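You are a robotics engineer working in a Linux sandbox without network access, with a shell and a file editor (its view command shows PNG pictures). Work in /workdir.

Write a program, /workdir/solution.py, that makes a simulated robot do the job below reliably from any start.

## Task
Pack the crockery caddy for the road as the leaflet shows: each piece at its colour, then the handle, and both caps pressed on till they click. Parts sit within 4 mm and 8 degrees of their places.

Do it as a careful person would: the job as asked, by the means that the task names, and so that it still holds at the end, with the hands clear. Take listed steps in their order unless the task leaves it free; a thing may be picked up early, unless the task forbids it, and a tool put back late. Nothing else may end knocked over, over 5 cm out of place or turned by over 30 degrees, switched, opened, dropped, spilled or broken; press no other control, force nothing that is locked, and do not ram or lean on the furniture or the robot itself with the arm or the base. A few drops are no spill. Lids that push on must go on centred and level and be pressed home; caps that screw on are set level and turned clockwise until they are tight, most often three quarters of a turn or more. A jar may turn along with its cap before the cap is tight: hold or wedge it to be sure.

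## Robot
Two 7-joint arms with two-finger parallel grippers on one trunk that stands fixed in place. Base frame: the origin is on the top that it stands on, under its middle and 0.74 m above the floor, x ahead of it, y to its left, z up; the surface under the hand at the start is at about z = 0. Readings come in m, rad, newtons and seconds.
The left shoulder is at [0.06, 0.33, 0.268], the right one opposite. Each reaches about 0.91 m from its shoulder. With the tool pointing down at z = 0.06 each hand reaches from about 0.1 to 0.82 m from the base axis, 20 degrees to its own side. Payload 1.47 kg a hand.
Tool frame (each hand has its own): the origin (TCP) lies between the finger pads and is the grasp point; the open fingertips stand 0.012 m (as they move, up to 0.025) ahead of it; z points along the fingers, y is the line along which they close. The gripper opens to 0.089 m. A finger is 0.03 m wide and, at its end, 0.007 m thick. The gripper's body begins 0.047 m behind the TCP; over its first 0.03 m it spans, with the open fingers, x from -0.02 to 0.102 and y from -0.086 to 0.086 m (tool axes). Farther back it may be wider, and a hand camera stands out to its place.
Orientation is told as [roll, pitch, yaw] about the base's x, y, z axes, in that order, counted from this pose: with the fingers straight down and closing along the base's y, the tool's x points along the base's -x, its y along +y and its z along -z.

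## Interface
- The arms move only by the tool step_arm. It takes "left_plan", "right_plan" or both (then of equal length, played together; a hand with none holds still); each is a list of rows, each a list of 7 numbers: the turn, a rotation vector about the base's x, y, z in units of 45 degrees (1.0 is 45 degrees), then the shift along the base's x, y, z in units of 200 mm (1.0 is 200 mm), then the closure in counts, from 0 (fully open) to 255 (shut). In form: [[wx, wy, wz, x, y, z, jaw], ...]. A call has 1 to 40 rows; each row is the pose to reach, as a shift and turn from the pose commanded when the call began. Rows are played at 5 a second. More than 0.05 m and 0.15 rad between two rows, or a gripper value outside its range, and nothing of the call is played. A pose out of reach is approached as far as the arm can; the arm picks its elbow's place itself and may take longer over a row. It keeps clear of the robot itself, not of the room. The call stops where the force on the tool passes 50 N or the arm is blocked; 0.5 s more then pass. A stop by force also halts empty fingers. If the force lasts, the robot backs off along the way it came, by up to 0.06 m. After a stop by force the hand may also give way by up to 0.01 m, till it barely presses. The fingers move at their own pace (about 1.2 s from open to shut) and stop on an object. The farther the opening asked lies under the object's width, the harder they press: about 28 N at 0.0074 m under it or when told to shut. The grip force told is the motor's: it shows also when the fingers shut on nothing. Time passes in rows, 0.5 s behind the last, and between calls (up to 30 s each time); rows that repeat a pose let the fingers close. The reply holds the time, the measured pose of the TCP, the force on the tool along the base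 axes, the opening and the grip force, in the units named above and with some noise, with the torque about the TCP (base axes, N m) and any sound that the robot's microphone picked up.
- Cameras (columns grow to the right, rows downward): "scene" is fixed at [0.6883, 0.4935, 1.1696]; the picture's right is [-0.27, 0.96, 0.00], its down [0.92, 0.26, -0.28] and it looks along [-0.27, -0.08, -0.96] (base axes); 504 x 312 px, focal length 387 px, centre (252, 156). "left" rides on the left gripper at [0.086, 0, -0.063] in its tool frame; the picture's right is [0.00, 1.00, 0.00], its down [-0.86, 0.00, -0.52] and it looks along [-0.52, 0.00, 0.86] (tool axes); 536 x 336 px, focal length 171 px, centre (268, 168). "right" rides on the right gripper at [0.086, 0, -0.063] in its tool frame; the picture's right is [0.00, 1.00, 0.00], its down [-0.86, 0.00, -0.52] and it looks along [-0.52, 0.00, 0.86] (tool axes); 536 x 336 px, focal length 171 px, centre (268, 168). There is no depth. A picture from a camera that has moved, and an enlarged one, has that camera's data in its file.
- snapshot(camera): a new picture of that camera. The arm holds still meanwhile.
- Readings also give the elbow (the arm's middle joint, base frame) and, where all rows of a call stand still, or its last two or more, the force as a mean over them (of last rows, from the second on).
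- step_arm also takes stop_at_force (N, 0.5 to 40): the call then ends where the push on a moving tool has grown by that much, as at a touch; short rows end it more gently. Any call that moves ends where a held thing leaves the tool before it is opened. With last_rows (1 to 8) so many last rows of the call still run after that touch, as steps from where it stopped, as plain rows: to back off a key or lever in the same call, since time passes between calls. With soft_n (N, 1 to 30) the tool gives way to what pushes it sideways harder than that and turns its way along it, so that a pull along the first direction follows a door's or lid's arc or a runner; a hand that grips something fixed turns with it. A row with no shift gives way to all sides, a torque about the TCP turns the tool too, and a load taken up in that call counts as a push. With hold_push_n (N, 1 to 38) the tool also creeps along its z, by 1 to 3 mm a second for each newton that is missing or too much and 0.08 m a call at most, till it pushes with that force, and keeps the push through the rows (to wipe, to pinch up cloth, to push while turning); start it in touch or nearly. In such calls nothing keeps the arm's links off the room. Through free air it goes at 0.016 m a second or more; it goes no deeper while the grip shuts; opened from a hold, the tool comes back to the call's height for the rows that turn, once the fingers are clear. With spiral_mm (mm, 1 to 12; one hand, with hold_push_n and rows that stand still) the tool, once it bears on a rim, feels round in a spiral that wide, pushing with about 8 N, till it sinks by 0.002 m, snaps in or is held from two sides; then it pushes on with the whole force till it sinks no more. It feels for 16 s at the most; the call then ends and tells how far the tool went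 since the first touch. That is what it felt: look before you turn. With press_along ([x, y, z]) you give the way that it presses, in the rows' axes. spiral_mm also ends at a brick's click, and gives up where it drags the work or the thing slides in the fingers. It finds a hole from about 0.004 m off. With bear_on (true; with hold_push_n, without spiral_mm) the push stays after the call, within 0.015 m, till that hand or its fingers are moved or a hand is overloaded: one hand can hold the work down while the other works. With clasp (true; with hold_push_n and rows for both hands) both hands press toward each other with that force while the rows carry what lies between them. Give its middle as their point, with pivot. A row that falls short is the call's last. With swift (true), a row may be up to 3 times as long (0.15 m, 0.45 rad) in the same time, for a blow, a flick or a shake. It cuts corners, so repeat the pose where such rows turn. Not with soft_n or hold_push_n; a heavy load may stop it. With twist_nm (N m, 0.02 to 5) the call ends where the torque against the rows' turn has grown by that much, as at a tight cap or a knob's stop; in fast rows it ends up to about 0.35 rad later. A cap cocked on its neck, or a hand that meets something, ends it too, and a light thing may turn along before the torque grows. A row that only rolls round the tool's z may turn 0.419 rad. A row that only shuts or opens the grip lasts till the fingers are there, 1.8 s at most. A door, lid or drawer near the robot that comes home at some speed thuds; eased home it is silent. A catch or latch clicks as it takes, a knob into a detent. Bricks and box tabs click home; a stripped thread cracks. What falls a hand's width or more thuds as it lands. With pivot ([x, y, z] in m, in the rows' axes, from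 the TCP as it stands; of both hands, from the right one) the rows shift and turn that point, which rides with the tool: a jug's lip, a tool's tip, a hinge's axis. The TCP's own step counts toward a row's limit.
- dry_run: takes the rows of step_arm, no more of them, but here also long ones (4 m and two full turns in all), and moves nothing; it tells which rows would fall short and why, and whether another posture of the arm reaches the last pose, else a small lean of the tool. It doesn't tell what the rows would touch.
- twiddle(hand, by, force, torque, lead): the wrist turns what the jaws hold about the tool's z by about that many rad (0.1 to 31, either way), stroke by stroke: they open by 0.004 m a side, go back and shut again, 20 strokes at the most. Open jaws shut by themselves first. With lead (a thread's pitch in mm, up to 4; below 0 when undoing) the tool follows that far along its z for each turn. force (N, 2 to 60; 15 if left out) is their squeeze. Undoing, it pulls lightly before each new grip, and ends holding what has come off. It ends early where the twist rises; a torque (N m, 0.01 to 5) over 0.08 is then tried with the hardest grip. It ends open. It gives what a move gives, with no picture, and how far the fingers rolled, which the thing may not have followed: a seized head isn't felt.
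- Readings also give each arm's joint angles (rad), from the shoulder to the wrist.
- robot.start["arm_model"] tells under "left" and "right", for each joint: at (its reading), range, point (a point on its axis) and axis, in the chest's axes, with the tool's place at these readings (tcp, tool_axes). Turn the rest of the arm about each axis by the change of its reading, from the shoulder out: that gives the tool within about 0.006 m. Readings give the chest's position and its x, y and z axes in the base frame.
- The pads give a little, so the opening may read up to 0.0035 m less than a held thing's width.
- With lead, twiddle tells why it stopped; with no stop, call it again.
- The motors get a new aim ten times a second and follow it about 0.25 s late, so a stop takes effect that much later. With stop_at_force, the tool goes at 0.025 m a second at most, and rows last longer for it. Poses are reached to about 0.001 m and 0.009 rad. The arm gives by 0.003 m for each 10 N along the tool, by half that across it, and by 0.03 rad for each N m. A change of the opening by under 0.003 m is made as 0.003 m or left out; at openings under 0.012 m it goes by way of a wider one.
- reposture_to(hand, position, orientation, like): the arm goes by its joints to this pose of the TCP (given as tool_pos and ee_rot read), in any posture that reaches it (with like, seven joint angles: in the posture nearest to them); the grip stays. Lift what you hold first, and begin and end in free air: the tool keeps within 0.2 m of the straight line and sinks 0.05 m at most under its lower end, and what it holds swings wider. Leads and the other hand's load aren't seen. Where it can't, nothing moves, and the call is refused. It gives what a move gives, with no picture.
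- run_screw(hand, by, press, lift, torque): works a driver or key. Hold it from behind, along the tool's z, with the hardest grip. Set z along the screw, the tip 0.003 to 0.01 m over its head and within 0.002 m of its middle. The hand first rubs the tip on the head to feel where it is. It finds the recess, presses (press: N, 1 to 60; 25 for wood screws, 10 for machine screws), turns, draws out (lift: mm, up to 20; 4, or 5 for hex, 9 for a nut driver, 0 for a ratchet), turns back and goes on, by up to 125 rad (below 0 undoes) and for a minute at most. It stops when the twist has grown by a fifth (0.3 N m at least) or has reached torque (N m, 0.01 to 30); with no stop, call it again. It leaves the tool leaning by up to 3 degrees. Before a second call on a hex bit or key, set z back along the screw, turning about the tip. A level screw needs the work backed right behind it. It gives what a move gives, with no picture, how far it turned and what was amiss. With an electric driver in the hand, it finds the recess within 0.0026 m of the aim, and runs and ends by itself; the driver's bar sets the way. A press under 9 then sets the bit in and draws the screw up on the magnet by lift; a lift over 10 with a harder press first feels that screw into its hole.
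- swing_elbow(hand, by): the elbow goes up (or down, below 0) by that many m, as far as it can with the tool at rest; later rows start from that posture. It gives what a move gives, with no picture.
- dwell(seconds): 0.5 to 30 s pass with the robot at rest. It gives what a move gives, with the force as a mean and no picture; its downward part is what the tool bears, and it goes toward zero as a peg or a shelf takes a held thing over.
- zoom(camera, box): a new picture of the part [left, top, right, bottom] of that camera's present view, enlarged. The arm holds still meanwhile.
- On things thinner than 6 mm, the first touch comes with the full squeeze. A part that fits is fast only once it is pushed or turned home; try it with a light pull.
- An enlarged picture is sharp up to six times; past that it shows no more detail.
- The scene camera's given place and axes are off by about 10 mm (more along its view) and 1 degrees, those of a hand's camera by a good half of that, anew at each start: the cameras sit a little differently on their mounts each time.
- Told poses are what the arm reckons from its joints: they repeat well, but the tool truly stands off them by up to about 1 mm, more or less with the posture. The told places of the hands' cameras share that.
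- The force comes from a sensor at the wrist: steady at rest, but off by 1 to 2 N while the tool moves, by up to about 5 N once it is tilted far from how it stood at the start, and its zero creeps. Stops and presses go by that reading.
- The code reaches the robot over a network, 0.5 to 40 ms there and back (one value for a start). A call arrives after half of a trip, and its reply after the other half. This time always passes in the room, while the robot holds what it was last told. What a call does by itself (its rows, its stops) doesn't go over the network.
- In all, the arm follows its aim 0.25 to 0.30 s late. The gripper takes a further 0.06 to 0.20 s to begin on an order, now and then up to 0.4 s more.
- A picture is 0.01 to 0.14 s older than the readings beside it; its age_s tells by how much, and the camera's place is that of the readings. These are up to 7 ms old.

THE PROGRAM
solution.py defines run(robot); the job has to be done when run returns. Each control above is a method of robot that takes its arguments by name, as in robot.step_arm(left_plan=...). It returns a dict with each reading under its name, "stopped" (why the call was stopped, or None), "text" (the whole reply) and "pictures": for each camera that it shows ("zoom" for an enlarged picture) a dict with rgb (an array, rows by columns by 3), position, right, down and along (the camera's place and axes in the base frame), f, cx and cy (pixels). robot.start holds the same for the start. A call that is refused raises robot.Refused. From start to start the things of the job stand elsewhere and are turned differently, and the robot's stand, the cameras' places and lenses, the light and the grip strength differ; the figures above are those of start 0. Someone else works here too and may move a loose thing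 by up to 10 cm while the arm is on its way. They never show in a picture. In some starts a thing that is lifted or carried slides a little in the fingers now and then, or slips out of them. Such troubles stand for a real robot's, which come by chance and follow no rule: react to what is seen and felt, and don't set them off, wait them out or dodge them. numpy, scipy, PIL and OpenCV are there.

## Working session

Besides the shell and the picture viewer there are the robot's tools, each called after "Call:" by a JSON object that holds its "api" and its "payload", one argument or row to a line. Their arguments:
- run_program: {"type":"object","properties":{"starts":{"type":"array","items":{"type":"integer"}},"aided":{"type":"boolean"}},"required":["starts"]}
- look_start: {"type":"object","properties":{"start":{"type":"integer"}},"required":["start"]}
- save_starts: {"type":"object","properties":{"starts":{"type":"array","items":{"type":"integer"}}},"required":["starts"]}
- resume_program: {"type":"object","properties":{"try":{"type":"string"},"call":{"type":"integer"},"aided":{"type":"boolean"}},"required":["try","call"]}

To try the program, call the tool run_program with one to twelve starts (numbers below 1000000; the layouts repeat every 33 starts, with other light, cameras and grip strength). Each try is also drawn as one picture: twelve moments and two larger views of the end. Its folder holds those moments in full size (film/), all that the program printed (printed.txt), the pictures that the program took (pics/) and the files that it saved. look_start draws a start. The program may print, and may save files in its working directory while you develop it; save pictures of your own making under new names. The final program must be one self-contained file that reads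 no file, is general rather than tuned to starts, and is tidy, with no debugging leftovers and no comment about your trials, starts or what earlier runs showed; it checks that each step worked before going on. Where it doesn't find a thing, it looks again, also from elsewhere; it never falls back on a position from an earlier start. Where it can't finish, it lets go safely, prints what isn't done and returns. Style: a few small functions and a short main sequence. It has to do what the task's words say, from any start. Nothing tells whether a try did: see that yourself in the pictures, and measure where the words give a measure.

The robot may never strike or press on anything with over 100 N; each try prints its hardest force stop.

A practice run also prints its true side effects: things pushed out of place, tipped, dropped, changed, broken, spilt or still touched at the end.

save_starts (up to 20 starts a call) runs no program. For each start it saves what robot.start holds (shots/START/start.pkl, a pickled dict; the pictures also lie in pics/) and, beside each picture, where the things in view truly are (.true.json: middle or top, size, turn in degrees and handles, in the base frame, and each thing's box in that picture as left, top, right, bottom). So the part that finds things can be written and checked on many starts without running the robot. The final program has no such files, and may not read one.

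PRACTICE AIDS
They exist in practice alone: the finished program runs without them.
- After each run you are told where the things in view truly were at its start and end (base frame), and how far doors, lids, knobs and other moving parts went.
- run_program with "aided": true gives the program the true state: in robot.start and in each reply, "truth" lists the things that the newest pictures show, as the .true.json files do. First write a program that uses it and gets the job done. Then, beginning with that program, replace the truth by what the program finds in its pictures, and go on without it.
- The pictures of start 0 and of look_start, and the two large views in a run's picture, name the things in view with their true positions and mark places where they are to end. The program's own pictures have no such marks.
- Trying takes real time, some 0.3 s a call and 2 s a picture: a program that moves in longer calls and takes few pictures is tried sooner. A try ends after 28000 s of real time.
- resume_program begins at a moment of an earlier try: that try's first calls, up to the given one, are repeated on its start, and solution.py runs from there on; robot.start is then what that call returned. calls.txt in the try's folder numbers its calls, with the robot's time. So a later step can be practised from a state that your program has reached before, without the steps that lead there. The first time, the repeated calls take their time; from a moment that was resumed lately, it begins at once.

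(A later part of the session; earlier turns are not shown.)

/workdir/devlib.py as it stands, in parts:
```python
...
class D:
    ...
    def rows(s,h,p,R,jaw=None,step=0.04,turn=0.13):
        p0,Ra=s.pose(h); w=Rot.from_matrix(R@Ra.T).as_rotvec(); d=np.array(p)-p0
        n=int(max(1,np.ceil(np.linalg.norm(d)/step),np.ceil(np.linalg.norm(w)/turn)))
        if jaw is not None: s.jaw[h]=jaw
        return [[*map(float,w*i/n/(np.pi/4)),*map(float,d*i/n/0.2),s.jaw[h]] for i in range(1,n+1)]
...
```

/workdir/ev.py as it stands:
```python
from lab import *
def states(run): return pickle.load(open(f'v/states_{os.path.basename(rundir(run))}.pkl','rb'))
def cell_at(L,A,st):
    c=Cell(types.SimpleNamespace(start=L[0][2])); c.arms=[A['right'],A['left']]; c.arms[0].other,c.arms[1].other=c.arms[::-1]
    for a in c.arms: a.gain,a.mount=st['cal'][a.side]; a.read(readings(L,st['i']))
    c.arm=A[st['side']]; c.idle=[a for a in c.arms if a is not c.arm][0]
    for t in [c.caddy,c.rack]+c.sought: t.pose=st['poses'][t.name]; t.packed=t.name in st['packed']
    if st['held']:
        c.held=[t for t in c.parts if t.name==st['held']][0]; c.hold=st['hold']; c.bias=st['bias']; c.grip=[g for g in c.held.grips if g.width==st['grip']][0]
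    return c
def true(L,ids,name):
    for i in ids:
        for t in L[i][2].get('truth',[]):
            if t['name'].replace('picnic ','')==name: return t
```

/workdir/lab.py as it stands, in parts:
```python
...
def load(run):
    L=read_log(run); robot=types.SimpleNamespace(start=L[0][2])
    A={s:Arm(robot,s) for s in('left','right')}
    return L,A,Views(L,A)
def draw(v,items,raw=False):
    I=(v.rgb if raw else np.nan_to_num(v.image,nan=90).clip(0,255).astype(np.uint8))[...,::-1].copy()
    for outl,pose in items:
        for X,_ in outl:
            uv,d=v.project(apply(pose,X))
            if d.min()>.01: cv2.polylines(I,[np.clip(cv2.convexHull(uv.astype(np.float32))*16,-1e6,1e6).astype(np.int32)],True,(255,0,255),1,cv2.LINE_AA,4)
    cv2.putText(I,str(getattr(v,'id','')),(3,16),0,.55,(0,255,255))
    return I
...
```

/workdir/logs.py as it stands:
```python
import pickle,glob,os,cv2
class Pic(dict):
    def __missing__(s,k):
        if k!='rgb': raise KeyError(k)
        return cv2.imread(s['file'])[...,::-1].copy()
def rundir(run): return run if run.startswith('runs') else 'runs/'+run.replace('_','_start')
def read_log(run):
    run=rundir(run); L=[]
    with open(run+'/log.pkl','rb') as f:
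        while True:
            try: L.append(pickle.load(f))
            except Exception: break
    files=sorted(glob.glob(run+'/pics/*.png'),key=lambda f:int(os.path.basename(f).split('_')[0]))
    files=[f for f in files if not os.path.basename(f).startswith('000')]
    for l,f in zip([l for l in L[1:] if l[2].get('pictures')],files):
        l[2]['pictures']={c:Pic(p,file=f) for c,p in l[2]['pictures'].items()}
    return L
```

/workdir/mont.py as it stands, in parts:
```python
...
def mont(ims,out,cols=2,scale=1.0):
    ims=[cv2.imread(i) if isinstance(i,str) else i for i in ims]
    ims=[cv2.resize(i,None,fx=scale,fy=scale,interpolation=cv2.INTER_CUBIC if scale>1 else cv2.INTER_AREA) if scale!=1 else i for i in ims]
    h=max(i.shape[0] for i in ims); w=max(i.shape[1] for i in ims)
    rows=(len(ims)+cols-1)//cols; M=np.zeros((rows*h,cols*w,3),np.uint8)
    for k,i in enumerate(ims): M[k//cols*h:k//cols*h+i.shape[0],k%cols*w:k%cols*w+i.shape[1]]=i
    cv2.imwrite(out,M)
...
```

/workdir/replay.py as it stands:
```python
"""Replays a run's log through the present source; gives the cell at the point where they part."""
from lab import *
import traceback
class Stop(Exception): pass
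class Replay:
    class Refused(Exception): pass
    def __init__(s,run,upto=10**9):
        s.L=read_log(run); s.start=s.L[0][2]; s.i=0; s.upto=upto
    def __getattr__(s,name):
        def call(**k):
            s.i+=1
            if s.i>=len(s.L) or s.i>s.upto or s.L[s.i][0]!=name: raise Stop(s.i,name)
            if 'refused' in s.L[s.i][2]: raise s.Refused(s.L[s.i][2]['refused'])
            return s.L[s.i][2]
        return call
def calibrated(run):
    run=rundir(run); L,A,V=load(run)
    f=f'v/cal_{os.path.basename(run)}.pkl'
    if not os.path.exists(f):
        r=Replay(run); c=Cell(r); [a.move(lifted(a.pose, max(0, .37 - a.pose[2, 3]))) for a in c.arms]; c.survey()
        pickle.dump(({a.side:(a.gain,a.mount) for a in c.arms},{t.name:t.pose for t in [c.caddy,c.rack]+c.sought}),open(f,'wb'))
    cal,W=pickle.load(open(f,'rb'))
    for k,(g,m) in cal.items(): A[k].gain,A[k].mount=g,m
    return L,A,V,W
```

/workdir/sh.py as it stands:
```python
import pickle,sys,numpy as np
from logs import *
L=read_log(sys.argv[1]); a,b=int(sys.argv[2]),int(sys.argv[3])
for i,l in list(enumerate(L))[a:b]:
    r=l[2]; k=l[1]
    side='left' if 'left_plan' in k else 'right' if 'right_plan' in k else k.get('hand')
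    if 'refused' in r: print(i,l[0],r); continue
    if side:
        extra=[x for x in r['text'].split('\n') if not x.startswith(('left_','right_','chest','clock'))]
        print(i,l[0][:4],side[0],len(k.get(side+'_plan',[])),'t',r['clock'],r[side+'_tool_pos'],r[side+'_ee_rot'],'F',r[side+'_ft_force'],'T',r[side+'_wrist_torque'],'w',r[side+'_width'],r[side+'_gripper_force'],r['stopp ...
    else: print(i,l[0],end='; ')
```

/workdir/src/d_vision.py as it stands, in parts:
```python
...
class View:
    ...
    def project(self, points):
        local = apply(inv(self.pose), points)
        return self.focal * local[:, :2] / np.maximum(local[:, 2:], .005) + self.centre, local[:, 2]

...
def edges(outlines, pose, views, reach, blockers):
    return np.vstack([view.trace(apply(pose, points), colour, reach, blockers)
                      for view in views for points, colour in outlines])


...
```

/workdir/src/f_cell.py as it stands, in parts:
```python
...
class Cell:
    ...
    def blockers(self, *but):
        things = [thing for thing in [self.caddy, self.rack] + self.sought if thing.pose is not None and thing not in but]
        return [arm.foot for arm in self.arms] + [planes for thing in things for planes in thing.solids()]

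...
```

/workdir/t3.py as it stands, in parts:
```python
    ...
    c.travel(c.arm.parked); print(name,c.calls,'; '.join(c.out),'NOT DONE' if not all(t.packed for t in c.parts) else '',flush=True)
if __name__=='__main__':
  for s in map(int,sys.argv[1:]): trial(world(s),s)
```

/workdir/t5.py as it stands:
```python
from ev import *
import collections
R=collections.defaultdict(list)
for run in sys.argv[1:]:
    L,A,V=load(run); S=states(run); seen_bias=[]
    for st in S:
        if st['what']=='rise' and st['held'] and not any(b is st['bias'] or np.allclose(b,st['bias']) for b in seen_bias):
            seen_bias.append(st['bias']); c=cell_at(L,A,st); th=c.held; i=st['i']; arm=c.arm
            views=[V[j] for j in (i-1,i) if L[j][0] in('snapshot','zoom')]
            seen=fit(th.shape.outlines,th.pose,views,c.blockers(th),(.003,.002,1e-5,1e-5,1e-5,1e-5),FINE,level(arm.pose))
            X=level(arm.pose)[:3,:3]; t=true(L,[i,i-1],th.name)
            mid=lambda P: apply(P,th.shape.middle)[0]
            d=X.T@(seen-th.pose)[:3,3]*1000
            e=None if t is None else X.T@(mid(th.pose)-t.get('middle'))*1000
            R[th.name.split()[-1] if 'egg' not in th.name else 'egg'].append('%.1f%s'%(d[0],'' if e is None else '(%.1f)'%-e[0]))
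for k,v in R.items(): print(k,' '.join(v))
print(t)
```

```bash
cd /workdir && sed -i "s/t.get('middle')/t['centre']/" t5.py && python t5.py 012_0 012_3 012_4 012_5 012_9 012_11 012_12 012_13
```

```text
spoon 5.3(1.6) 0.6(1.6) -0.3(1.0) -0.2(-0.3) -0.2(-0.2) -0.5(0.9) -0.8(-0.3) -0.2(1.7) -0.7(-0.8) -0.7(1.4) -0.5(1.1) -0.6(0.4) -0.0(0.7) -0.3(0.0) -0.6(0.6) -0.3(-0.2) -0.2(-0.4) -0.2(0.5) -0.4(0.8) -0.3(1.7) -0.8(1.1) -0.3(-0.2) -0.8(0.2) -0.8(-0.2) -0.7(0.5) -0.4(0.4) -0.5(0.3) -1.1(0.7) -0.5(0.1) -0.2(-0.3) -0.1(0.7) -0.8(1.2) -0.6(1.1) -0.1(0.6)
plate -0.0(0.5) -0.1(0.2) 0.3(1.3) 0.2(0.8) -2.6(-1.6) -3.4(-2.3) -2.2(-0.6) -1.5(0.3) -0.6(0.2) -0.8(0.2) -7.3(-1.2) -6.3(-1.2) -0.4(0.4) 0.0(0.9) -1.7(-0.4) 0.9(-0.4) -0.3(0.1) 0.0(0.1) -1.1(-1.3) 0.1(0.4) -0.1(-0.3) 1.3(2.1) -0.0(-0.1) -1.1(-1.4) -0.1(1.1) -1.3(-0.0) -0.6(1.1) 0.2(1.5) -6.3(-0.9) -7.2(0.5) -5.9(-0.9) -7.1(0.1)
cup -0.2(1.5) -0.9(0.4) -0.4(1.5) -0.6(0.8) -0.7(1.8) 0.5(0.4) -0.7(1.4) -1.1(0.6) -0.4(0.6) -1.1(0.9) -4.5(0.9) -1.0(0.7) -0.8(0.8) -1.2(1.4) -0.9(0.5) -1.6(-0.1) -1.7(-0.1) -1.4(2.7) -1.0(2.1) -1.6(1.3) -1.5(0.2) -0.8(-0.4) -1.2(0.7) -1.5(0.7) -1.2(0.3) -0.2(-0.2) -2.1(0.1) -1.2(1.2) -1.0(1.0) -0.9(0.8) -0.7(0.8) -0.9(1.3)
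egg -0.3(0.7) -1.3(0.9) -1.1(0.1) -0.7(0.7) 0.2(0.4) -1.2(1.0) -0.1(0.7) 0.0(1.0) -0.1(-0.6) -1.0(1.6) -0.4(0.7) -0.4(0.0) -0.0(0.9) -0.5(1.1) -0.1(1.0) -0.1(0.6) -0.2(0.5) -1.3(-0.1) -0.9(0.9) -0.2(-0.6) 0.3(1.0) -0.4(-0.1) -0.1(-0.5) 0.1(-0.7) -0.1(0.4) -0.5(1.4) -0.2(-0.1) -0.2(0.1) -0.1(1.3) -0.9(1.1) -0.2(0.7) -0.1(1.2)
pot -1.4 -0.9 -0.8 -0.1 -1.1 -0.3(0.1) -0.8 -0.5
handle -0.1 0.8 -0.2 -0.7 0.1 -4.8 -5.1 -6.2 -5.8 -5.0 -0.5 -1.1
cap -0.3 -0.5 -0.1 -1.1 -0.1 -0.2 -0.7 -0.6 -0.4 -0.4 -0.8 -0.1 -0.4
None
```

```bash
cd /workdir && cat > ov.py <<'E'
"""ov.py cols scale run:what:i:name:ids ... overlay of a thing's outline at a state, with traced edges"""
from ev import *
def overlay(v,outl,P,blockers,reach=.004):
    I=draw(v,[(outl,P)]); rows=edges(outl,P,[v],reach,blockers); rows=rows[np.isfinite(rows[:,6])]
    for p in v.project(rows[:,:3]+rows[:,3:6]*rows[:,6:7]/(rows[:,3:6]**2).sum(1,keepdims=True))[0]: cv2.circle(I,tuple(np.rint(p).astype(int).tolist()),1,(255,255,0),-1)
    return I
if __name__=='__main__':
    ims=[]
    for a in sys.argv[3:]:
        run,what,i,name,ids=a.split(':'); L,A,V=load(run); st=[s for s in states(run) if s['what']==what and s['i']>=int(i)][0]
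        c=cell_at(L,A,st); th=[t for t in [c.caddy]+c.sought if t.name==name][0]; P,B=th.pose,c.blockers(th)
        ims+=[overlay(V[int(j)],th.shape.outlines,P,B) for j in ids.split(',')]
    mont(ims,'v/a.png',int(sys.argv[1]),float(sys.argv[2]))
E
python ov.py 2 1.2 012_11:rise:715:handle:703,706,710,715 2>&1 | tail -3; python sh.py 012_11 700 716 | cut -c1-150
```

```text
    l=s.L[i]; a=s.A[l[1]['camera']]; a.read(readings(s.L,i)); p=list(l[2]['pictures'].values())[0]
                    ~~~~^^^^^^^^^^
KeyError: 'camera'
700 snapshot; 701 zoom; 702 zoom; 703 repo l 0 t 1010.9 [0.5169, 0.3448, 0.2852] [0.0, -0.513, -1.496] F [0.0, -0.3, -0.3] T [0.02, 0.0, -0.03] w 0.04
704 snapshot; 705 zoom; 706 zoom; 707 zoom; 708 step l 5 t 1019.9 [0.5173, 0.345, 0.1054] [-0.003, -0.504, -1.494] F [0.0, -0.6, 0.0] T [0.08, -0.01, 
709 snapshot; 710 zoom; 711 step l 2 t 1021.0 [0.5159, 0.3479, 0.0976] [0.0, -0.513, -1.496] F [0.0, -0.5, 0.0] T [0.06, -0.01, -0.03] w 0.0355 0.0  l
712 step l 2 t 1023.5 [0.5164, 0.3487, 0.0549] [0.0, -0.513, -1.496] F [0.1, -0.5, 0.0] T [0.07, 0.01, -0.03] w 0.0355 0.0  left joints allow a turn a
713 step l 3 t 1025.3 [0.5163, 0.3487, 0.0549] [0.0, -0.513, -1.497] F [0.1, -0.5, 0.0] T [0.03, 0.01, -0.05] w 0.012 28.0  left joints allow a turn a
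714 snapshot; 715 zoom; 
```

```bash
cd /workdir && python ov.py 2 1.2 012_11:rise:715:handle:704,707,710,715 2>&1 | tail -3
```

```text
(no output)
```

View /workdir/v/a.png

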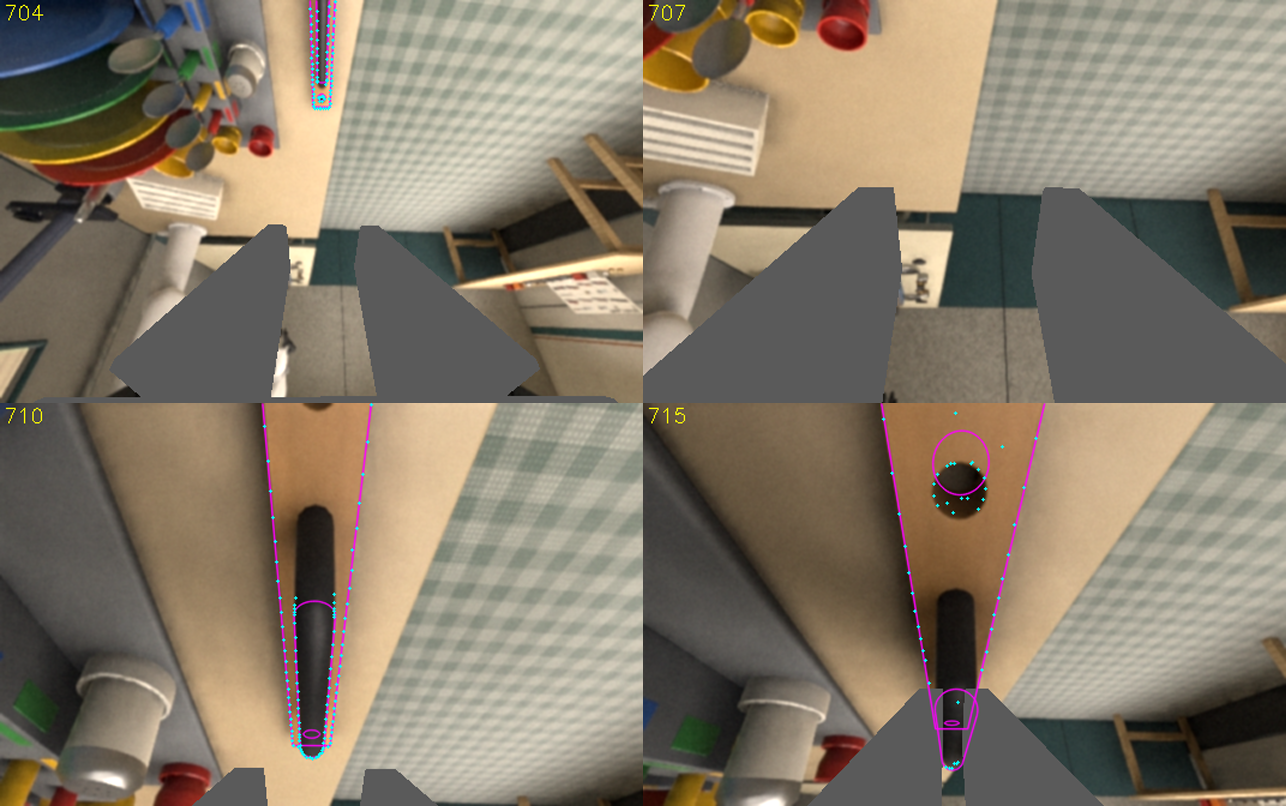

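```bash
cd /workdir && awk '/ salt pot [0-9]/{f=1} f' runs/012_start3/notes.txt | grep -v push | cut -c1-125 | head -50; grep -h "bias" runs/012_start*/notes.txt | awk '{print $NF}' | sort -n | head -14 | tr '\n' ' '
```

```text
 645 salt pot 4.359 left tilt -29.221
 655   there salt pot [0.1 1.3 -0.0] 0.784
 658   width 34.000 34.000 [0.100 -0.400 0.300]
 660   bias [-1.2 -0.3 -0.0] [-0.446 -0.743 0.004] 0.714
 670   hold [0.063 -0.001 0.325] 0.000 [0.737 0.687] [0.756 0.746] 
 670   hold [0.053 -0.051 0.338] 0.176 [0.737 0.687] [0.768 0.760] 
 670   caddy [-0.310 0.271 0.542] 0.863
 672   down [0.614 0.327 -0.184] [0.100 0.000 0.300]
 690   there caddy [0.382 -0.418 -0.000] 0.734
 690   seated red plate [-2.4 0.4 -0.2] [2.0 -0.0 -0.3] 0.230 0.719
 690   seated yellow plate [-3.1 -1.6 0.2] [0.8 -0.5 1.0] 0.168 0.649
 690   seated salt pot [0.476 0.460 -0.380] [0.226 -0.260 0.632] 0.642 0.695
 690 handle 0.952 left tilt -19.481
 698   there handle [-0.0 -1.6 -0.0] 0.758
 701   width 12.000 11.400 [-0.2 0.3 1.0]
 703   bias [0.1 0.7 -1.3] [-0.007 0.001 -0.000] 0.595
 714   hold [-0.724 -0.182 -0.155] 0.000 [0.347 0.309] [0.390 0.453] 
 714   hold [-0.6 -2.2 1.0] 2.321 [0.347 0.309] [0.493 0.524] TAKEN
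 716   down [0.2 0.3 3.3] [0.200 0.600 -0.700]
 731   there caddy [0.021 0.161 0.000] 0.703
 731   seated red plate [-2.8 0.0 -0.0] [2.0 -0.0 -0.1] 0.195 0.824
 731   seated yellow plate [-3.2 -1.9 0.1] [0.926 -0.222 0.892] 0.207 0.691
 731   seated handle [0.751 -0.608 0.361] [0.555 0.407 -0.583] 0.523 0.649
 731 right cap 5.289 left tilt -0.000
 739   there right cap [0.211 -0.715 -0.000] 0.849
 742   width 22.900 22.800 [0.000 -0.100 0.200]
 744   bias [-0.060 -0.053 0.073] [-0.063 -0.004 -0.000] 0.699
 754   hold [-0.234 -0.138 -0.359] 0.000 [0.675 0.769] [0.716 0.816] 
 754   hold [-0.2 -1.0 -1.0] 1.604 [0.675 0.769] [0.728 0.825] 
 756   down [0.3 -0.2 8.7] [-0.200 -0.700 -0.100]
 757   spiral [2.0 0.6 0.7] [-6.3 4.6 8.9] 22.500
 758   down [3.0 0.4 0.9] [-0.500 0.300 0.900]
 760 press 5.056 left -9.740
 775 left cap 6.632 left tilt -9.740
 784   there left cap [-0.116 0.023 -0.000] 0.873
 787   width 22.900 22.800 [0.400 -0.200 0.100]
 789   bias [-0.568 -0.822 0.405] [0.005 -0.818 -0.000] 0.805
 799   hold [-0.300 0.116 0.258] 0.000 [0.678 0.561] [0.652 0.697] 
 799   hold [-0.721 -0.492 -0.144] 1.495 [0.678 0.561] [0.679 0.664] 
 801   down [2.0 0.2 9.6] [0.900 0.000 0.300]
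 802   spiral [3.1 0.2 0.7] [0.100 -0.100 0.800] 22.900
 803   down [3.4 0.4 0.7] [-0.100 -0.300 0.700]
 806 press 5.737 left -28.648
 838   there caddy [2.5 0.4 0.0] 0.670
 838   seated red plate [-3.1 -1.4 -0.2] [4.2 0.0 -0.2] 0.104 0.727
 838   seated yellow plate [-3.3 -2.9 0.2] [3.9 0.3 0.6] 0.067 0.692
 838   seated blue plate [-0.6 -2.6 -0.2] [4.0 0.5 0.2] 0.203 0.766
 838   seated right cap [0.458 0.319 0.508] [-0.664 -0.294 0.244] 0.786 0.908
 838   seated left cap [0.215 -0.930 0.098] [-1.2 0.9 0.3] 0.545 0.811
0.000 0.000 0.000 0.000 0.000 0.286 0.379 0.457 0.494 0.541 0.551 0.553 0.555 0.559 
```

View /workdir/runs/012_start3/film.png

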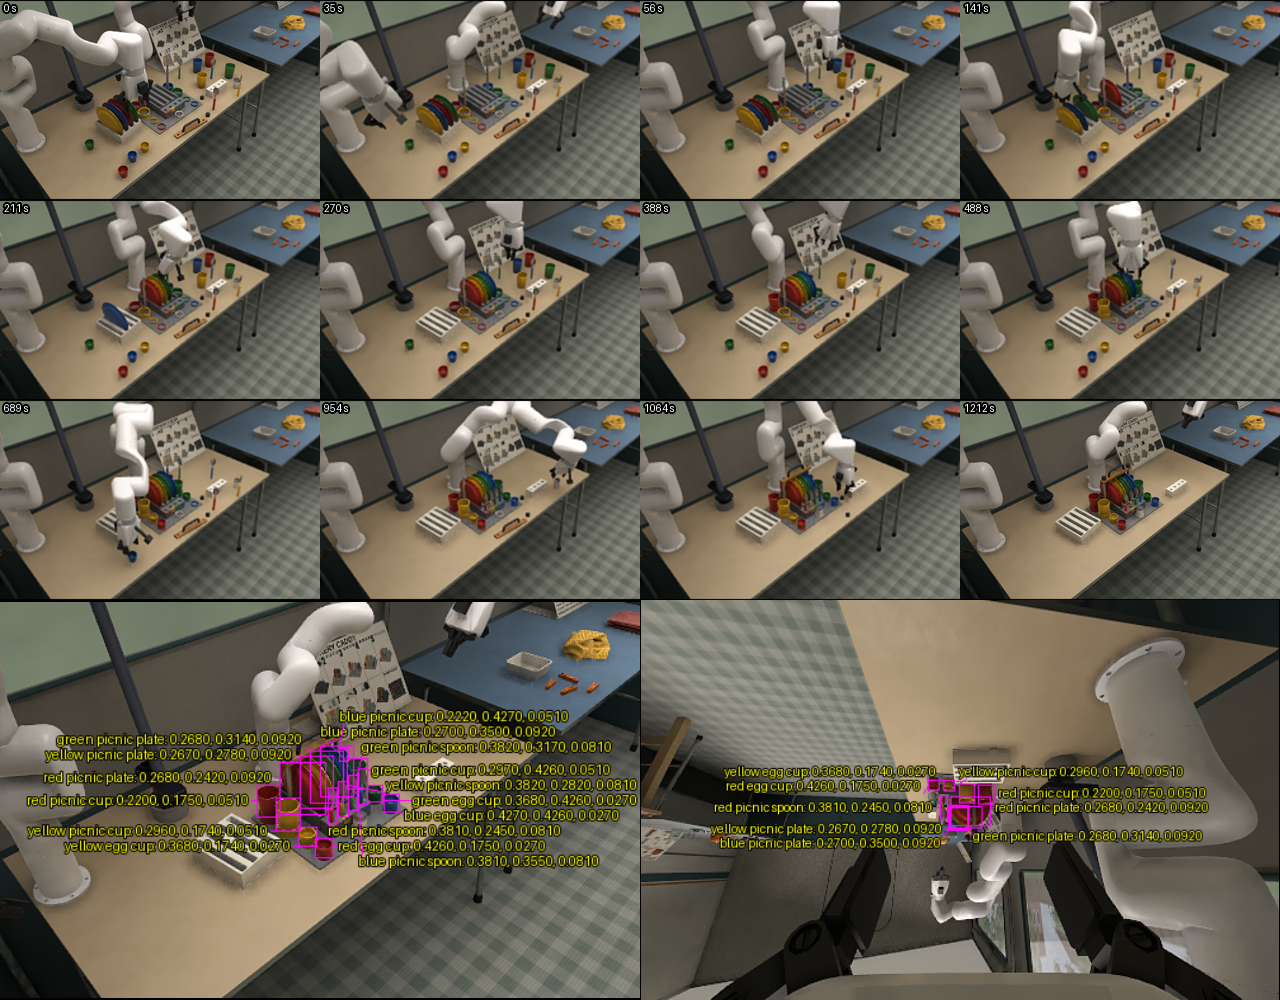

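```bash
cd /workdir && cat plates.py; python plates.py 012_0 012_3 012_4 012_5 012_9 012_11 012_12 012_13 2>&1 | cut -c1-330
```

```text
from holds import *
from replay import calibrated
for run in sys.argv[1:]:
    run=rundir(run); L=read_log(run)
    f=f'v/cal_{os.path.basename(run)}.pkl'
    if not os.path.exists(f):
        import contextlib,io
        with contextlib.redirect_stdout(io.StringIO()): calibrated(run)
    W=pickle.load(open(f,'rb'))[1]; C=W['caddy']; cy=yaw(C)
    notes=[(int(l.split()[0]),l[5:].split(' left tilt')[0].split(' right tilt')[0][:-6]) for l in open(run+'/notes.txt') if ' tilt ' in l]
    print(run,'caddy yaw %.1f'%cy)
    for c in COLOURS:
        out=[];last=None
        for i,l in enumerate(L):
            if l[0]!='snapshot': continue
            t=[x for x in l[2]['truth'] if x['name']==c+' picnic plate']
            if not t: continue
            t=t[0]; p=apply(inv(C),np.array([t['centre']]))[0]*1000; p[1]-=LANES[c]*1000
            if p[2]>95 or abs(p[1])>12: last=None; continue
            now=np.array([p[0],p[1],90-t['tilt']])
            s='x%.0f y%.0f l%d'%tuple(now)
            if last is None or abs(now-last).max()>1.2: out.append('%d(%s) %s'%(i,[n for k,n in notes if k<=i][-1],s)); last=now
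        print('  ',c[:3],' | '.join(out[:6]),'| end',s)
runs/012_start0 caddy yaw 0.1
   red 146(yellow plate) x1 y-3 l1 | end x1 y-2 l1
   yel 173(green plate) x2 y-3 l1 | end x2 y-2 l1
   gre 201(blue plate) x1 y-3 l1 | end x1 y-2 l1
   blu 230(blue plate) x-2 y-3 l1 | end x-1 y-2 l2
runs/012_start3 caddy yaw 0.1
   red 115(yellow plate) x-2 y-2 l2 | 778(left cap) x0 y-3 l4 | end x0 y-3 l4
   yel 143(green plate) x-2 y-2 l1 | 778(left cap) x-0 y-3 l4 | end x-0 y-3 l4
   gre 171(blue plate) x-1 y-1 l1 | 778(left cap) x1 y-3 l4 | end x1 y-3 l4
   blu 200(blue plate) x-0 y-1 l1 | 778(left cap) x3 y-3 l4 | end x3 y-3 l4
runs/012_start4 caddy yaw -4.4
   red 117(yellow plate) x-0 y-3 l1 | end x1 y-3 l1
   yel 146(green plate) x-1 y-2 l1 | end x-1 y-2 l1
   gre 174(blue plate) x-2 y-3 l1 | end x-2 y-3 l1
   blu 203(blue plate) x3 y-4 l3 | end x3 y-4 l4
runs/012_start5 caddy yaw -0.0
   red 117(yellow plate) x1 y-3 l3 | end x1 y-2 l4
   yel 146(green plate) x1 y-2 l1 | 896(left cap) x-0 y-2 l4 | end x-0 y-2 l4
   gre 175(blue plate) x1 y-2 l1 | 896(left cap) x-0 y-2 l4 | end x-0 y-2 l4
   blu 204(blue plate) x-1 y-3 l2 | 896(left cap) x-2 y-2 l4 | end x-2 y-2 l4
runs/012_start9 caddy yaw 0.1
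   red 117(yellow plate) x-1 y-2 l1 | 800(left cap) x1 y-6 l4 | end x1 y-6 l4
   yel 145(green plate) x1 y-2 l1 | 800(left cap) x2 y-6 l4 | end x2 y-6 l4
   gre 174(blue plate) x-1 y-2 l0 | 800(left cap) x1 y-6 l4 | end x1 y-6 l4
   blu 203(blue plate) x0 y-3 l2 | 800(left cap) x2 y-6 l4 | end x2 y-6 l4
runs/012_start11 caddy yaw 0.0
   red 117(yellow plate) x1 y-3 l1 | end x2 y-4 l2
   yel 145(green plate) x1 y-3 l1 | end x1 y-4 l2
   gre 174(blue plate) x-0 y-3 l1 | end x-0 y-4 l2
   blu 203(blue plate) x-0 y-3 l1 | end x-0 y-4 l2
runs/012_start12 caddy yaw -0.1
   red 117(yellow plate) x2 y-2 l2 | end x2 y-2 l2
   yel 146(green plate) x1 y-1 l1 | end x1 y-1 l1
   gre 175(blue plate) x2 y-1 l1 | end x2 y-1 l1
   blu 204(blue plate) x2 y-1 l1 | end x2 y-1 l1
runs/012_start13 caddy yaw -0.1
   red 116(yellow plate) x0 y-2 l1 | end x0 y-2 l1
   yel 145(green plate) x1 y-3 l2 | end x1 y-3 l2
   gre 174(blue plate) x-2 y-2 l1 | end x-2 y-2 l1
   blu 203(blue plate) x-1 y-3 l1 | end x-1 y-3 l2
```

```bash
cd /workdir && python - <<'E'
import json,glob
for c in ('scene','right'):
    d=json.load(open(f'shots/0/pics/000_{c}.true.json'))
    print(c,{k:(v if k!='things' else len(v)) for k,v in d.items()}); print(d['things'][0]); print([t['name'] for t in d['things']])
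names=set()
for f in glob.glob('shots/*/pics/*.true.json'):
    for t in json.load(open(f))['things']: names.add(t['name'])
print(names)
E
ls start0 start0/pics
```

```text
scene {'time_s': 0.0, 'things': 16}
{'name': 'red picnic plate', 'centre': [0.358, 0.05, 0.089], 'size': [0.17, 0.17, 0.014], 'yaw': 97.0, 'tilt': 86, 'foot_top_z': [0.003, 0.174], 'box': [131, 83, 152, 139]}
['red picnic plate', 'red picnic cup', 'red egg cup', 'red picnic spoon', 'yellow picnic plate', 'yellow picnic cup', 'yellow egg cup', 'yellow picnic spoon', 'green picnic plate', 'green picnic cup', 'green egg cup', 'green picnic spoon', 'blue picnic plate', 'blue picnic cup', 'blue egg cup', 'blue picnic spoon']
right {'time_s': 0.0, 'things': 16}
{'name': 'red picnic plate', 'centre': [0.358, 0.05, 0.089], 'size': [0.17, 0.17, 0.014], 'yaw': 97.0, 'tilt': 86, 'foot_top_z': [0.003, 0.174], 'box': [274, 0, 291, 114]}
['red picnic plate', 'red picnic cup', 'red egg cup', 'red picnic spoon', 'yellow picnic plate', 'yellow picnic cup', 'yellow egg cup', 'yellow picnic spoon', 'green picnic plate', 'green picnic cup', 'green egg cup', 'green picnic spoon', 'blue picnic plate', 'blue picnic cup', 'blue egg cup', 'blue picnic spoon']
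{'blue picnic spoon', 'yellow picnic spoon', 'green picnic plate', 'green egg cup', 'yellow egg cup', 'blue picnic plate', 'blue picnic cup', 'red picnic plate', 'yellow picnic plate', 'green picnic spoon', 'blue egg cup', 'yellow picnic cup', 'red picnic cup', 'red picnic spoon', 'red egg cup', 'salt pot', 'green picnic cup'}
start0:
pics

start0/pics:
000_left.json
000_left.png
000_right.json
000_right.png
000_scene.json
000_scene.png
```

View /workdir/start0/pics/000_right.png

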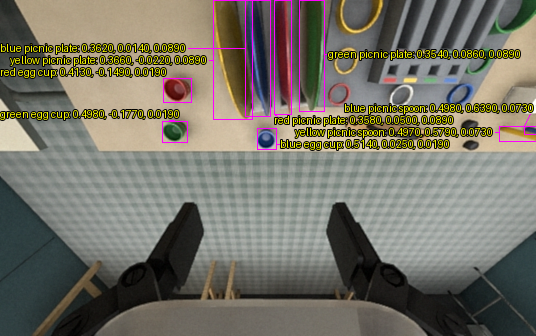

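```bash
cd /workdir && cat > jolt.py <<'E'
import sys,numpy as np
from logs import *
for run in sys.argv[1:]:
    L=read_log(run); last={}; print(run)
    for i,l in enumerate(L):
        ch=[]
        for t in l[2].get('truth',[]):
            now=np.r_[np.array(t['centre'][:2])*1000,t['tilt']]; n=t['name']
            if 'plate' in n and abs(t['centre'][2]-.092)<.002 and .2<t['centre'][1]<.4:
                if n in last and abs(now-last[n][0]).max()>1.5: ch.append('%s%s since %d'%(n[0],(now-last[n][0]).round().astype(int),last[n][1]))
                last[n]=now,i
        if ch:
            s='left' if 'left_plan' in l[1] else 'right'
            print('  ',i,l[0],{k:v for k,v in l[1].items() if 'plan' not in k and k!='box'},l[2].get(s+'_ft_force'),*ch)
E
python jolt.py 012_0 012_3 012_4 012_5 012_9 012_12 012_13; python sh.py 012_3 755 760 | cut -c1-520;  python sh.py 012_9 769 772 | cut -c1-520; python sh.py 012_5 872 875 | cut -c1-520
```

```text
012_0
012_3
   111 step_arm {} [0.2, 0.0, 0.2] r[ 0 -1 -2] since 110
   757 step_arm {'hold_push_n': 10, 'spiral_mm': 3, 'press_along': [0, 0, -1]} [-6.3, 4.6, 8.9] r[ 1  0 -2] since 756 y[ 2  0 -3] since 756 g[ 2  0 -3] since 756 b[ 3 -1 -3] since 756
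012_4
   198 step_arm {} [-0.1, -0.2, -1.4] b[ 2 -3 -2] since 197
012_5
   112 step_arm {} [-0.1, 0.4, 0.0] r[ 0 -3 -2] since 111
   199 step_arm {} [-0.3, 0.3, 0.1] b[ 0 -2 -2] since 198
   873 step_arm {'hold_push_n': 10, 'spiral_mm': 3, 'press_along': [0, 0, -1]} [-8.6, -3.4, 9.7] y[-1  0 -3] since 872 g[-1  0 -3] since 872 b[-1  1 -2] since 872
012_9
   198 step_arm {} [0.2, 0.5, 0.6] b[ 0 -2 -1] since 197
   770 step_arm {'hold_push_n': 10, 'spiral_mm': 3, 'press_along': [0, 0, -1]} [5.8, 1.7, 7.0] r[ 2 -4 -3] since 769 y[ 1 -4 -3] since 769 g[ 2 -4 -4] since 769 b[ 2 -3 -2] since 769
012_12
012_13
   140 step_arm {} [1.3, -1.6, 0.3] y[ 0 -2 -2] since 139
755 step l 2 t 1077.7 [0.2567, 0.2153, 0.2533] [0.012, 0.002, -1.56] F [0.4, -0.2, 0.0] T [0.03, 0.07, 0.01] w 0.0229 27.8  left joints allow a turn about the tool's z of: [6.283, -1.92] [1.7s]
756 step l 17 t 1080.8 [0.2563, 0.215, 0.2327] [0.005, -0.004, -1.56] F [-0.2, -0.7, -0.1] T [-0.01, 0.04, 0.01] w 0.0229 27.6 stopped in row 13 (left hand): the force on the tool changed by as much as was asked; the commanded pose now lies on the row's line, as far along as the tool got left joints allow a turn about the tool's z of: [6.283, -1.92] stopped in row 13 (left hand): the force on the tool changed by as much as was asked; the commanded pose now lies on the row's line, as far along as the tool got [5.1s]
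757 step l 3 t 1098.4 [0.258, 0.2158, 0.2247] [0.002, 0.004, -1.578] F [-6.3, 4.6, 8.9] T [0.1, 0.19, 0.01] w 0.0225 28.0  left joints allow a turn about the tool's z of: [6.283, -1.92] the left tool went since the first touch: [0.0018, 0.0009, -0.0005] [87.3s]
758 step l 3 t 1099.7 [0.259, 0.2156, 0.2249] [0.005, -0.002, -1.548] F [-0.5, 0.3, 0.9] T [-0.01, 0.04, 0.0] w 0.0225 28.1 stopped in row 3 (left hand): the force on the tool changed by as much as was asked; the commanded pose now lies on the row's line, as far along as the tool got left joints allow a turn about the tool's z of: [6.283, -1.92] stopped in row 3 (left hand): the force on the tool changed by as much as was asked; the commanded pose now lies on the row's line, as far along as the tool got [4.2s]
759 step l 3 t 1101.0 [0.259, 0.2156, 0.2249] [0.005, -0.002, -1.548] F [0.2, 0.0, 0.0] T [-0.01, 0.04, 0.0] w 0.0296 0.1  left joints allow a turn about the tool's z of: [6.283, -1.92] [1.7s]
769 step l 17 t 1092.7 [0.2576, 0.2135, 0.2339] [-0.004, -0.171, 2.1] F [-1.1, 0.2, 1.0] T [0.0, -0.08, -0.01] w 0.0226 24.9 stopped in row 12 (left hand): the force on the tool changed by as much as was asked; the commanded pose now lies on the row's line, as far along as the tool got left joints allow a turn about the tool's z of: [4.189, -4.538] stopped in row 12 (left hand): the force on the tool changed by as much as was asked; the commanded pose now lies on the row's line, as far along as the tool got [4.5s]
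770 step l 3 t 1109.8 [0.258, 0.2129, 0.2236] [-0.005, -0.154, 2.096] F [5.8, 1.7, 7.0] T [0.0, -0.3, -0.03] w 0.0222 24.8  left joints allow a turn about the tool's z of: [4.014, -4.363] the left tool went since the first touch: [-0.0004, -0.0003, -0.0096] [78.7s]
771 step l 2 t 1110.9 [0.2581, 0.2127, 0.2244] [-0.009, -0.162, 2.108] F [-0.6, 0.6, 3.0] T [-0.03, -0.1, -0.02] w 0.0222 24.4 stopped in row 2 (left hand): the force on the tool changed by as much as was asked; the commanded pose now lies on the row's line, as far along as the tool got left joints allow a turn about the tool's z of: [4.189, -4.363] stopped in row 2 (left hand): the force on the tool changed by as much as was asked; the commanded pose now lies on the row's line, as far along as the tool got [3.7s]
872 step l 17 t 1275.0 [0.2577, 0.3869, 0.233] [-0.004, -0.173, -2.093] F [-0.6, -1.3, 0.1] T [0.15, -0.13, -0.03] w 0.0223 28.0 stopped in row 13 (left hand): the force on the tool changed by as much as was asked; the commanded pose now lies on the row's line, as far along as the tool got left joints allow a turn about the tool's z of: [5.236, -4.014] stopped in row 13 (left hand): the force on the tool changed by as much as was asked; the commanded pose now lies on the row's line, as far along as the tool got [5.
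873 step l 3 t 1292.8 [0.257, 0.3883, 0.2251] [-0.003, -0.178, -2.082] F [-8.6, -3.4, 9.7] T [0.09, 0.03, -0.05] w 0.0223 28.1  left joints allow a turn about the tool's z of: [5.061, -2.443] the left tool went since the first touch: [-0.0009, 0.0017, -0.0001] [84.2s]
874 step l 3 t 1293.9 [0.2571, 0.3881, 0.2252] [-0.003, -0.173, -2.093] F [-0.9, -1.3, 1.2] T [0.13, -0.09, -0.03] w 0.0223 27.6 stopped in row 3 (left hand): the force on the tool changed by as much as was asked; the commanded pose now lies on the row's line, as far along as the tool got left joints allow a turn about the tool's z of: [5.061, -2.443] stopped in row 3 (left hand): the force on the tool changed by as much as was asked; the commanded pose now lies on the row's line, as far along as the tool got [3.9s
```

```bash
cd /workdir && cat > score.py <<'E'
"""Final offsets (mm) of the coloured things from the middles of their slots, with the caddy fitted to the cups, egg cups and spoons."""
import sys,glob,numpy as np
from logs import *
C=("red","yellow","green","blue"); LANE={c:(k-1.5)*.036 for k,c in enumerate(C)}
SEAT={}
for c,p in dict(red=(-.049,-.125),blue=(-.049,.125),yellow=(.025,-.125),green=(.025,.125)).items(): SEAT[c+' picnic cup']=p
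for c,p in dict(red=(.155,-.125),yellow=(.097,-.125),green=(.097,.125),blue=(.155,.125)).items(): SEAT[c+' egg cup']=p
for c in C: SEAT[c+' picnic spoon']=(.11,LANE[c]); SEAT[c+' picnic plate']=(0,LANE[c])
def measure(T):
    n=[k for k in SEAT if 'plate' not in k and k in T]; P=np.array([complex(*T[k][:2]) for k in n]); Q=np.array([complex(*SEAT[k]) for k in n])
    r=((P-P.mean())*(Q-Q.mean()).conj()).sum(); r/=abs(r)
    return {k:((complex(*T[k][:2])-P.mean())/r+Q.mean()-complex(*SEAT[k]))*1000 for k in SEAT if k in T}
if __name__=='__main__':
  for d in sorted(glob.glob(f'runs/{sys.argv[1]}_start*'),key=lambda d:int(d.split('start')[1])):
    T={};tilt={}
    for l in read_log(d):
        for t in l[2].get('truth',[]): T[t['name']]=t['centre']; tilt[t['name']]=t.get('tilt',0)
    if not T: continue
    o=measure(T)
    print(d.split('start')[1].rjust(3),' '.join('(%.1f %.1f|%.1f l%d)'%(o[k].real,o[k].imag,abs(o[k]),90-tilt[k]) for k in o if 'plate' in k),'others max %.1f'%max(abs(v) for k,v in o.items() if 'plate' not in k),'spoon tilt',[tilt[k] for k in o if 'spoon' in k])
E
python score.py 012; cat > t6.py <<'E'
from ev import *
for run in sys.argv[1:]:
    L=read_log(run); S=states(run); out=[]
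    C=S[0]['poses']; done=set()
    first=[s for s in S if s['what']=='is_there' and s['poses']['red plate'] is not None and s['poses']['blue plate'] is not None and s['i']>88][0]
    for st in S:
        if st['what']=='rise' and st['held'] and 'plate' in st['held'] and st['held'] not in done:
            n=st['held']; done.add(n); t=np.array(true(L,range(80,0,-1),n)['centre']); A=first['poses'][n]; B=st['poses'][n]
            f=lambda P:(A[:3,:3].T@(P[:3,3]-t)*1000)[1]
            out.append('%.1f>%.1f'%(f(A),f(B)))
    print(run,*out)
E
python t6.py 012_0 012_3 012_4 012_5 012_9 012_11 012_12 012_13
```

```text
  0 (0.3 -1.7|1.7 l1) (1.3 -1.7|2.1 l1) (0.2 -1.7|1.7 l1) (-1.8 -1.7|2.4 l2) others max 1.4 spoon tilt [0, 0, 0, 0]
  3 (-2.9 -4.5|5.3 l4) (-4.1 -4.5|6.0 l4) (-3.2 -4.5|5.5 l4) (-1.4 -4.5|4.7 l4) others max 1.8 spoon tilt [0, 0, 0, 0]
  4 (0.8 -2.8|2.9 l1) (-1.1 -1.8|2.1 l1) (-1.8 -2.8|3.3 l1) (2.5 -4.3|5.0 l4) others max 1.3 spoon tilt [0, 0, 0, 0]
  5 (0.2 -3.9|3.9 l4) (-0.8 -3.9|4.0 l4) (-0.7 -3.9|3.9 l4) (-2.7 -3.9|4.7 l4) others max 1.3 spoon tilt [0, 0, 0, 0]
  9 (-0.7 -4.5|4.5 l4) (0.3 -4.5|4.5 l4) (-0.7 -4.5|4.5 l4) (0.4 -4.5|4.5 l4) others max 1.7 spoon tilt [0, 0, 0, 0]
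 11 (1.1 -2.9|3.1 l2) (0.2 -2.9|2.9 l2) (-0.7 -2.9|3.0 l2) (-0.6 -2.9|3.0 l2) others max 1.5 spoon tilt [0, 0, 0, 0]
 12 (1.1 -2.9|3.1 l2) (0.1 -1.9|1.9 l1) (1.1 -1.9|2.2 l1) (1.0 -1.9|2.2 l1) others max 1.4 spoon tilt [0, 0, 0, 0]
 13 (-0.4 -1.8|1.8 l1) (0.6 -2.8|2.8 l2) (-2.4 -1.8|3.0 l1) (-1.4 -2.8|3.1 l2) others max 1.4 spoon tilt [0, 0, 0, 0]
012_0 -0.3>0.5 -0.6>0.1 0.1>1.3 -0.5>0.7
012_3 -0.1>-1.7 0.0>-2.3 0.3>-0.6 0.5>0.3
012_4 -0.3>0.3 -0.4>0.4 -0.3>-1.2 -0.4>-1.1
012_5 -0.1>1.0 -0.8>0.6 0.9>0.3 -1.3>-0.8
012_9 -1.2>0.1 0.1>0.1 -0.9>-1.1 -1.2>0.4
012_11 0.2>0.1 1.2>1.6 -0.2>0.3 0.5>-1.0
012_12 -0.5>1.1 -0.4>0.1 0.0>1.3 -0.6>1.7
012_13 -0.2>-0.9 0.9>0.5 0.3>-0.9 1.0>0.9
```

```bash
cd /workdir && cat > rel.py <<'E'
from score import *
for d in sorted(glob.glob(f'runs/{sys.argv[1]}_start*'),key=lambda d:int(d.split('start')[1])):
    L=read_log(d); notes=[l for l in open(d+'/notes.txt')]
    T={}
    for l in L:
        for t in l[2].get('truth',[]):
            if 'plate' not in t['name'] and t['name'] in SEAT and t['name'] not in T and l[0]=='snapshot' and abs(t['centre'][2]-{'cup':.051,'spoon':.081}[t['name'].split()[-1]]+.024*('egg' in t['name']))<.0015: T[t['name']]=t['centre']
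    cur=None; out=[]
    for n in notes:
        w=n.split()
        if ' tilt ' in n: cur=w[1]+' picnic plate' if w[2]=='plate' else None; lean=float(w[-1])
        if cur and w[1]=='down':
            i=int(w[0]); s='left' if 'left_plan' in L[i][1] else 'right'
            def at(j):
                t=[t for t in L[j][2]['truth'] if t['name']==cur][0]; o=measure({**T,cur:t['centre']})[cur]
                return '%.0f,%.1f l%d w%.0f'%(o.real,o.imag,90-t['tilt'],t['yaw'])
            out.append('[%s%+.0f %s > %s > %s F%s]'%(s[0],lean,at(i-1),at(i),at(i+2),'%.0f,%.0f'%tuple(L[i][2][s+'_ft_force'][1:])))
    print(d.split('start')[1],*out,sep='\n  ')
E
python rel.py 012
```

```text
0
  [l-20 -0,-2.9 l0 w180 > -0,-1.9 l0 w177 > 1,-1.9 l1 w176 F0,0]
  [l-20 -0,-0.9 l1 w175 > 1,-1.9 l0 w177 > 2,-1.9 l1 w174 F0,1]
  [l-20 -0,-1.9 l0 w179 > 1,-1.9 l0 w177 > 1,-1.9 l1 w173 F0,1]
  [l-19 0,-1.9 l0 w179 > -1,-1.9 l0 w178 > -2,-1.9 l1 w171 F0,0]
3
  [l-19 -2,-1.8 l0 w179 > -2,-1.8 l0 w177 > -2,-2.8 l2 w168 F0,0]
  [l-19 -3,-2.8 l0 w180 > -3,-1.8 l0 w176 > -3,-2.8 l1 w170 F0,0]
  [l-20 -2,-1.8 l0 w178 > -2,-1.8 l1 w176 > -2,-1.8 l1 w170 F-0,0]
  [l-20 -0,-2.8 l0 w180 > -1,-1.8 l1 w176 > -1,-1.8 l1 w175 F-0,0]
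4
  [l-10 -1,-3.0 l0 w174 > 1,-1.8 l1 w170 > -0,-2.9 l1 w168 F0,-0]
  [l+0 -1,-2.8 l0 w174 > -1,-1.8 l0 w172 > -1,-1.8 l1 w172 F-0,-0]
  [l-29 -1,-1.7 l0 w173 > -1,-1.7 l0 w173 > -2,-2.8 l1 w167 F-0,-1]
  [l-29 0,0.5 l1 w160 > 0,-0.5 l1 w165 > 3,-4.4 l3 w152 F0,-2]
5
  [l-20 -0,-1.3 l0 w178 > -0,-0.3 l1 w172 > -0,-3.3 l3 w159 F1,1]
  [l-20 -0,-1.3 l0 w178 > -0,-2.3 l0 w177 > -0,-2.3 l1 w175 F0,1]
  [l-20 -0,-3.3 l0 w-178 > -0,-2.3 l0 w178 > -0,-2.3 l1 w175 F1,1]
  [l-20 -1,-1.3 l0 w179 > -2,-1.3 l0 w178 > -2,-3.3 l2 w165 F0,1]
9
  [l-19 -0,-1.7 l0 w178 > -0,-1.7 l0 w177 > -1,-1.7 l1 w172 F0,1]
  [l-20 1,-0.7 l0 w177 > 1,-0.7 l0 w177 > 1,-1.7 l1 w170 F0,1]
  [l-20 -1,-1.7 l0 w179 > -1,-1.7 l0 w178 > -1,-1.7 l0 w177 F0,1]
  [l-20 -1,-1.7 l0 w179 > 0,-0.7 l1 w175 > 0,-2.7 l2 w168 F0,1]
11
  [l-20 0,-4.3 l0 w-178 > 0,-2.3 l1 w174 > 0,-2.3 l1 w172 F0,0]
  [l-18 1,-3.3 l0 w-180 > 1,-2.3 l1 w176 > 0,-2.3 l1 w170 F-0,0]
  [l-20 0,-3.3 l0 w178 > -1,-2.3 l1 w175 > -1,-2.3 l1 w173 F0,0]
  [l-20 -2,-3.3 l0 w178 > -2,-2.3 l1 w174 > -1,-2.3 l1 w173 F-0,0]
12
  [l-20 0,-2.8 l0 w177 > 0,-1.8 l1 w173 > 1,-2.8 l2 w164 F-0,0]
  [l-20 -1,-1.8 l0 w177 > 0,-1.8 l1 w176 > 0,-1.8 l1 w173 F-0,0]
  [l-20 1,-1.8 l0 w178 > 1,-1.8 l1 w176 > 1,-1.8 l1 w175 F-0,0]
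  [l-20 1,-1.8 l0 w178 > 1,-1.8 l0 w177 > 1,-1.8 l1 w174 F-0,0]
13
  [l-20 -1,-1.8 l0 w-180 > -1,-1.8 l0 w176 > -0,-1.8 l1 w174 F-2,0]
  [l-19 -0,-1.8 l0 w179 > 1,-0.8 l0 w177 > 1,-2.8 l2 w165 F-2,1]
  [l-19 -1,-1.8 l0 w177 > -2,-1.8 l0 w177 > -2,-1.8 l1 w175 F-1,1]
  [l-19 -0,-1.8 l1 w176 > -1,-1.8 l1 w175 > -1,-2.8 l1 w169 F-2,0]
```

```bash
cd /workdir && for s in 0 3 4 5 9 11 12 13; do grep -m4 "seated .* plate" runs/012_start$s/notes.txt | awk -v s=$s '{gsub(/[\[\]]/,""); o=o sprintf(" (%.1f %.1f l%.1f)",$5,$6-1.7,$8)} END{print s,o}'; done; grep -h "seated" runs/012_start*/notes.txt | grep -v plate | tr -d '[]' | awk '{n=NF; x=$(n-7);y=$(n-6);z=$(n-5); d=sqrt(x*x+y*y+z*z); t=sqrt($(n-4)^2+$(n-3)^2); k=$(n-8); if(d>D[k])D[k]=d; if(t>T[k])T[k]=t; if(!(k in S)||$n<S[k])S[k]=$n} END{for(k in D)print k,D[k],T[k],S[k]}'; grep -h -E "TROUBLE.*(way up|slipped)" runs/01[012]_start*/notes.txt | cut -c1-100
```

```text
0  (0.9 -1.1 l0.8) (1.8 -1.5 l0.9) (0.6 -1.8 l0.9) (-1.7 -2.4 l1.0)
3  (-2.5 -1.4 l2.1) (-3.1 -2.1 l1.6) (-1.9 -2.5 l1.2) (-0.8 -2.3 l0.5)
4  (0.5 -1.8 l1.1) (-0.5 -1.8 l0.5) (-0.9 -2.3 l0.8) (2.6 -4.1 l3.1)
5  (0.0 -2.5 l3.2) (-0.3 -1.1 l0.9) (-0.2 -1.7 l0.4) (-2.0 -2.9 l1.7)
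9  (-0.7 -1.3 l1.5) (0.6 -1.6 l1.8) (-0.6 -1.4 l0.4) (0.3 -2.7 l1.4)
11  (1.1 -1.4 l1.0) (0.5 -1.5 l1.4) (0.2 -2.4 l0.3) (-0.0 -2.6 l1.0)
12  (0.6 -2.0 l2.5) (-0.3 -1.7 l1.1) (0.9 -2.1 l0.5) (0.9 -2.3 l0.7)
13  (-0.6 -1.0 l1.0) (0.5 -2.6 l2.1) (-2.5 -2.0 l0.6) (-1.3 -2.7 l1.4)
cap 1.22829 2.1095 0.811
pot 1.20842 1.04403 0.686
spoon 1.86279 1.90263 0.714
cup 3.88973 5.1 0.666
handle 1.80555 1.021 0.602
```

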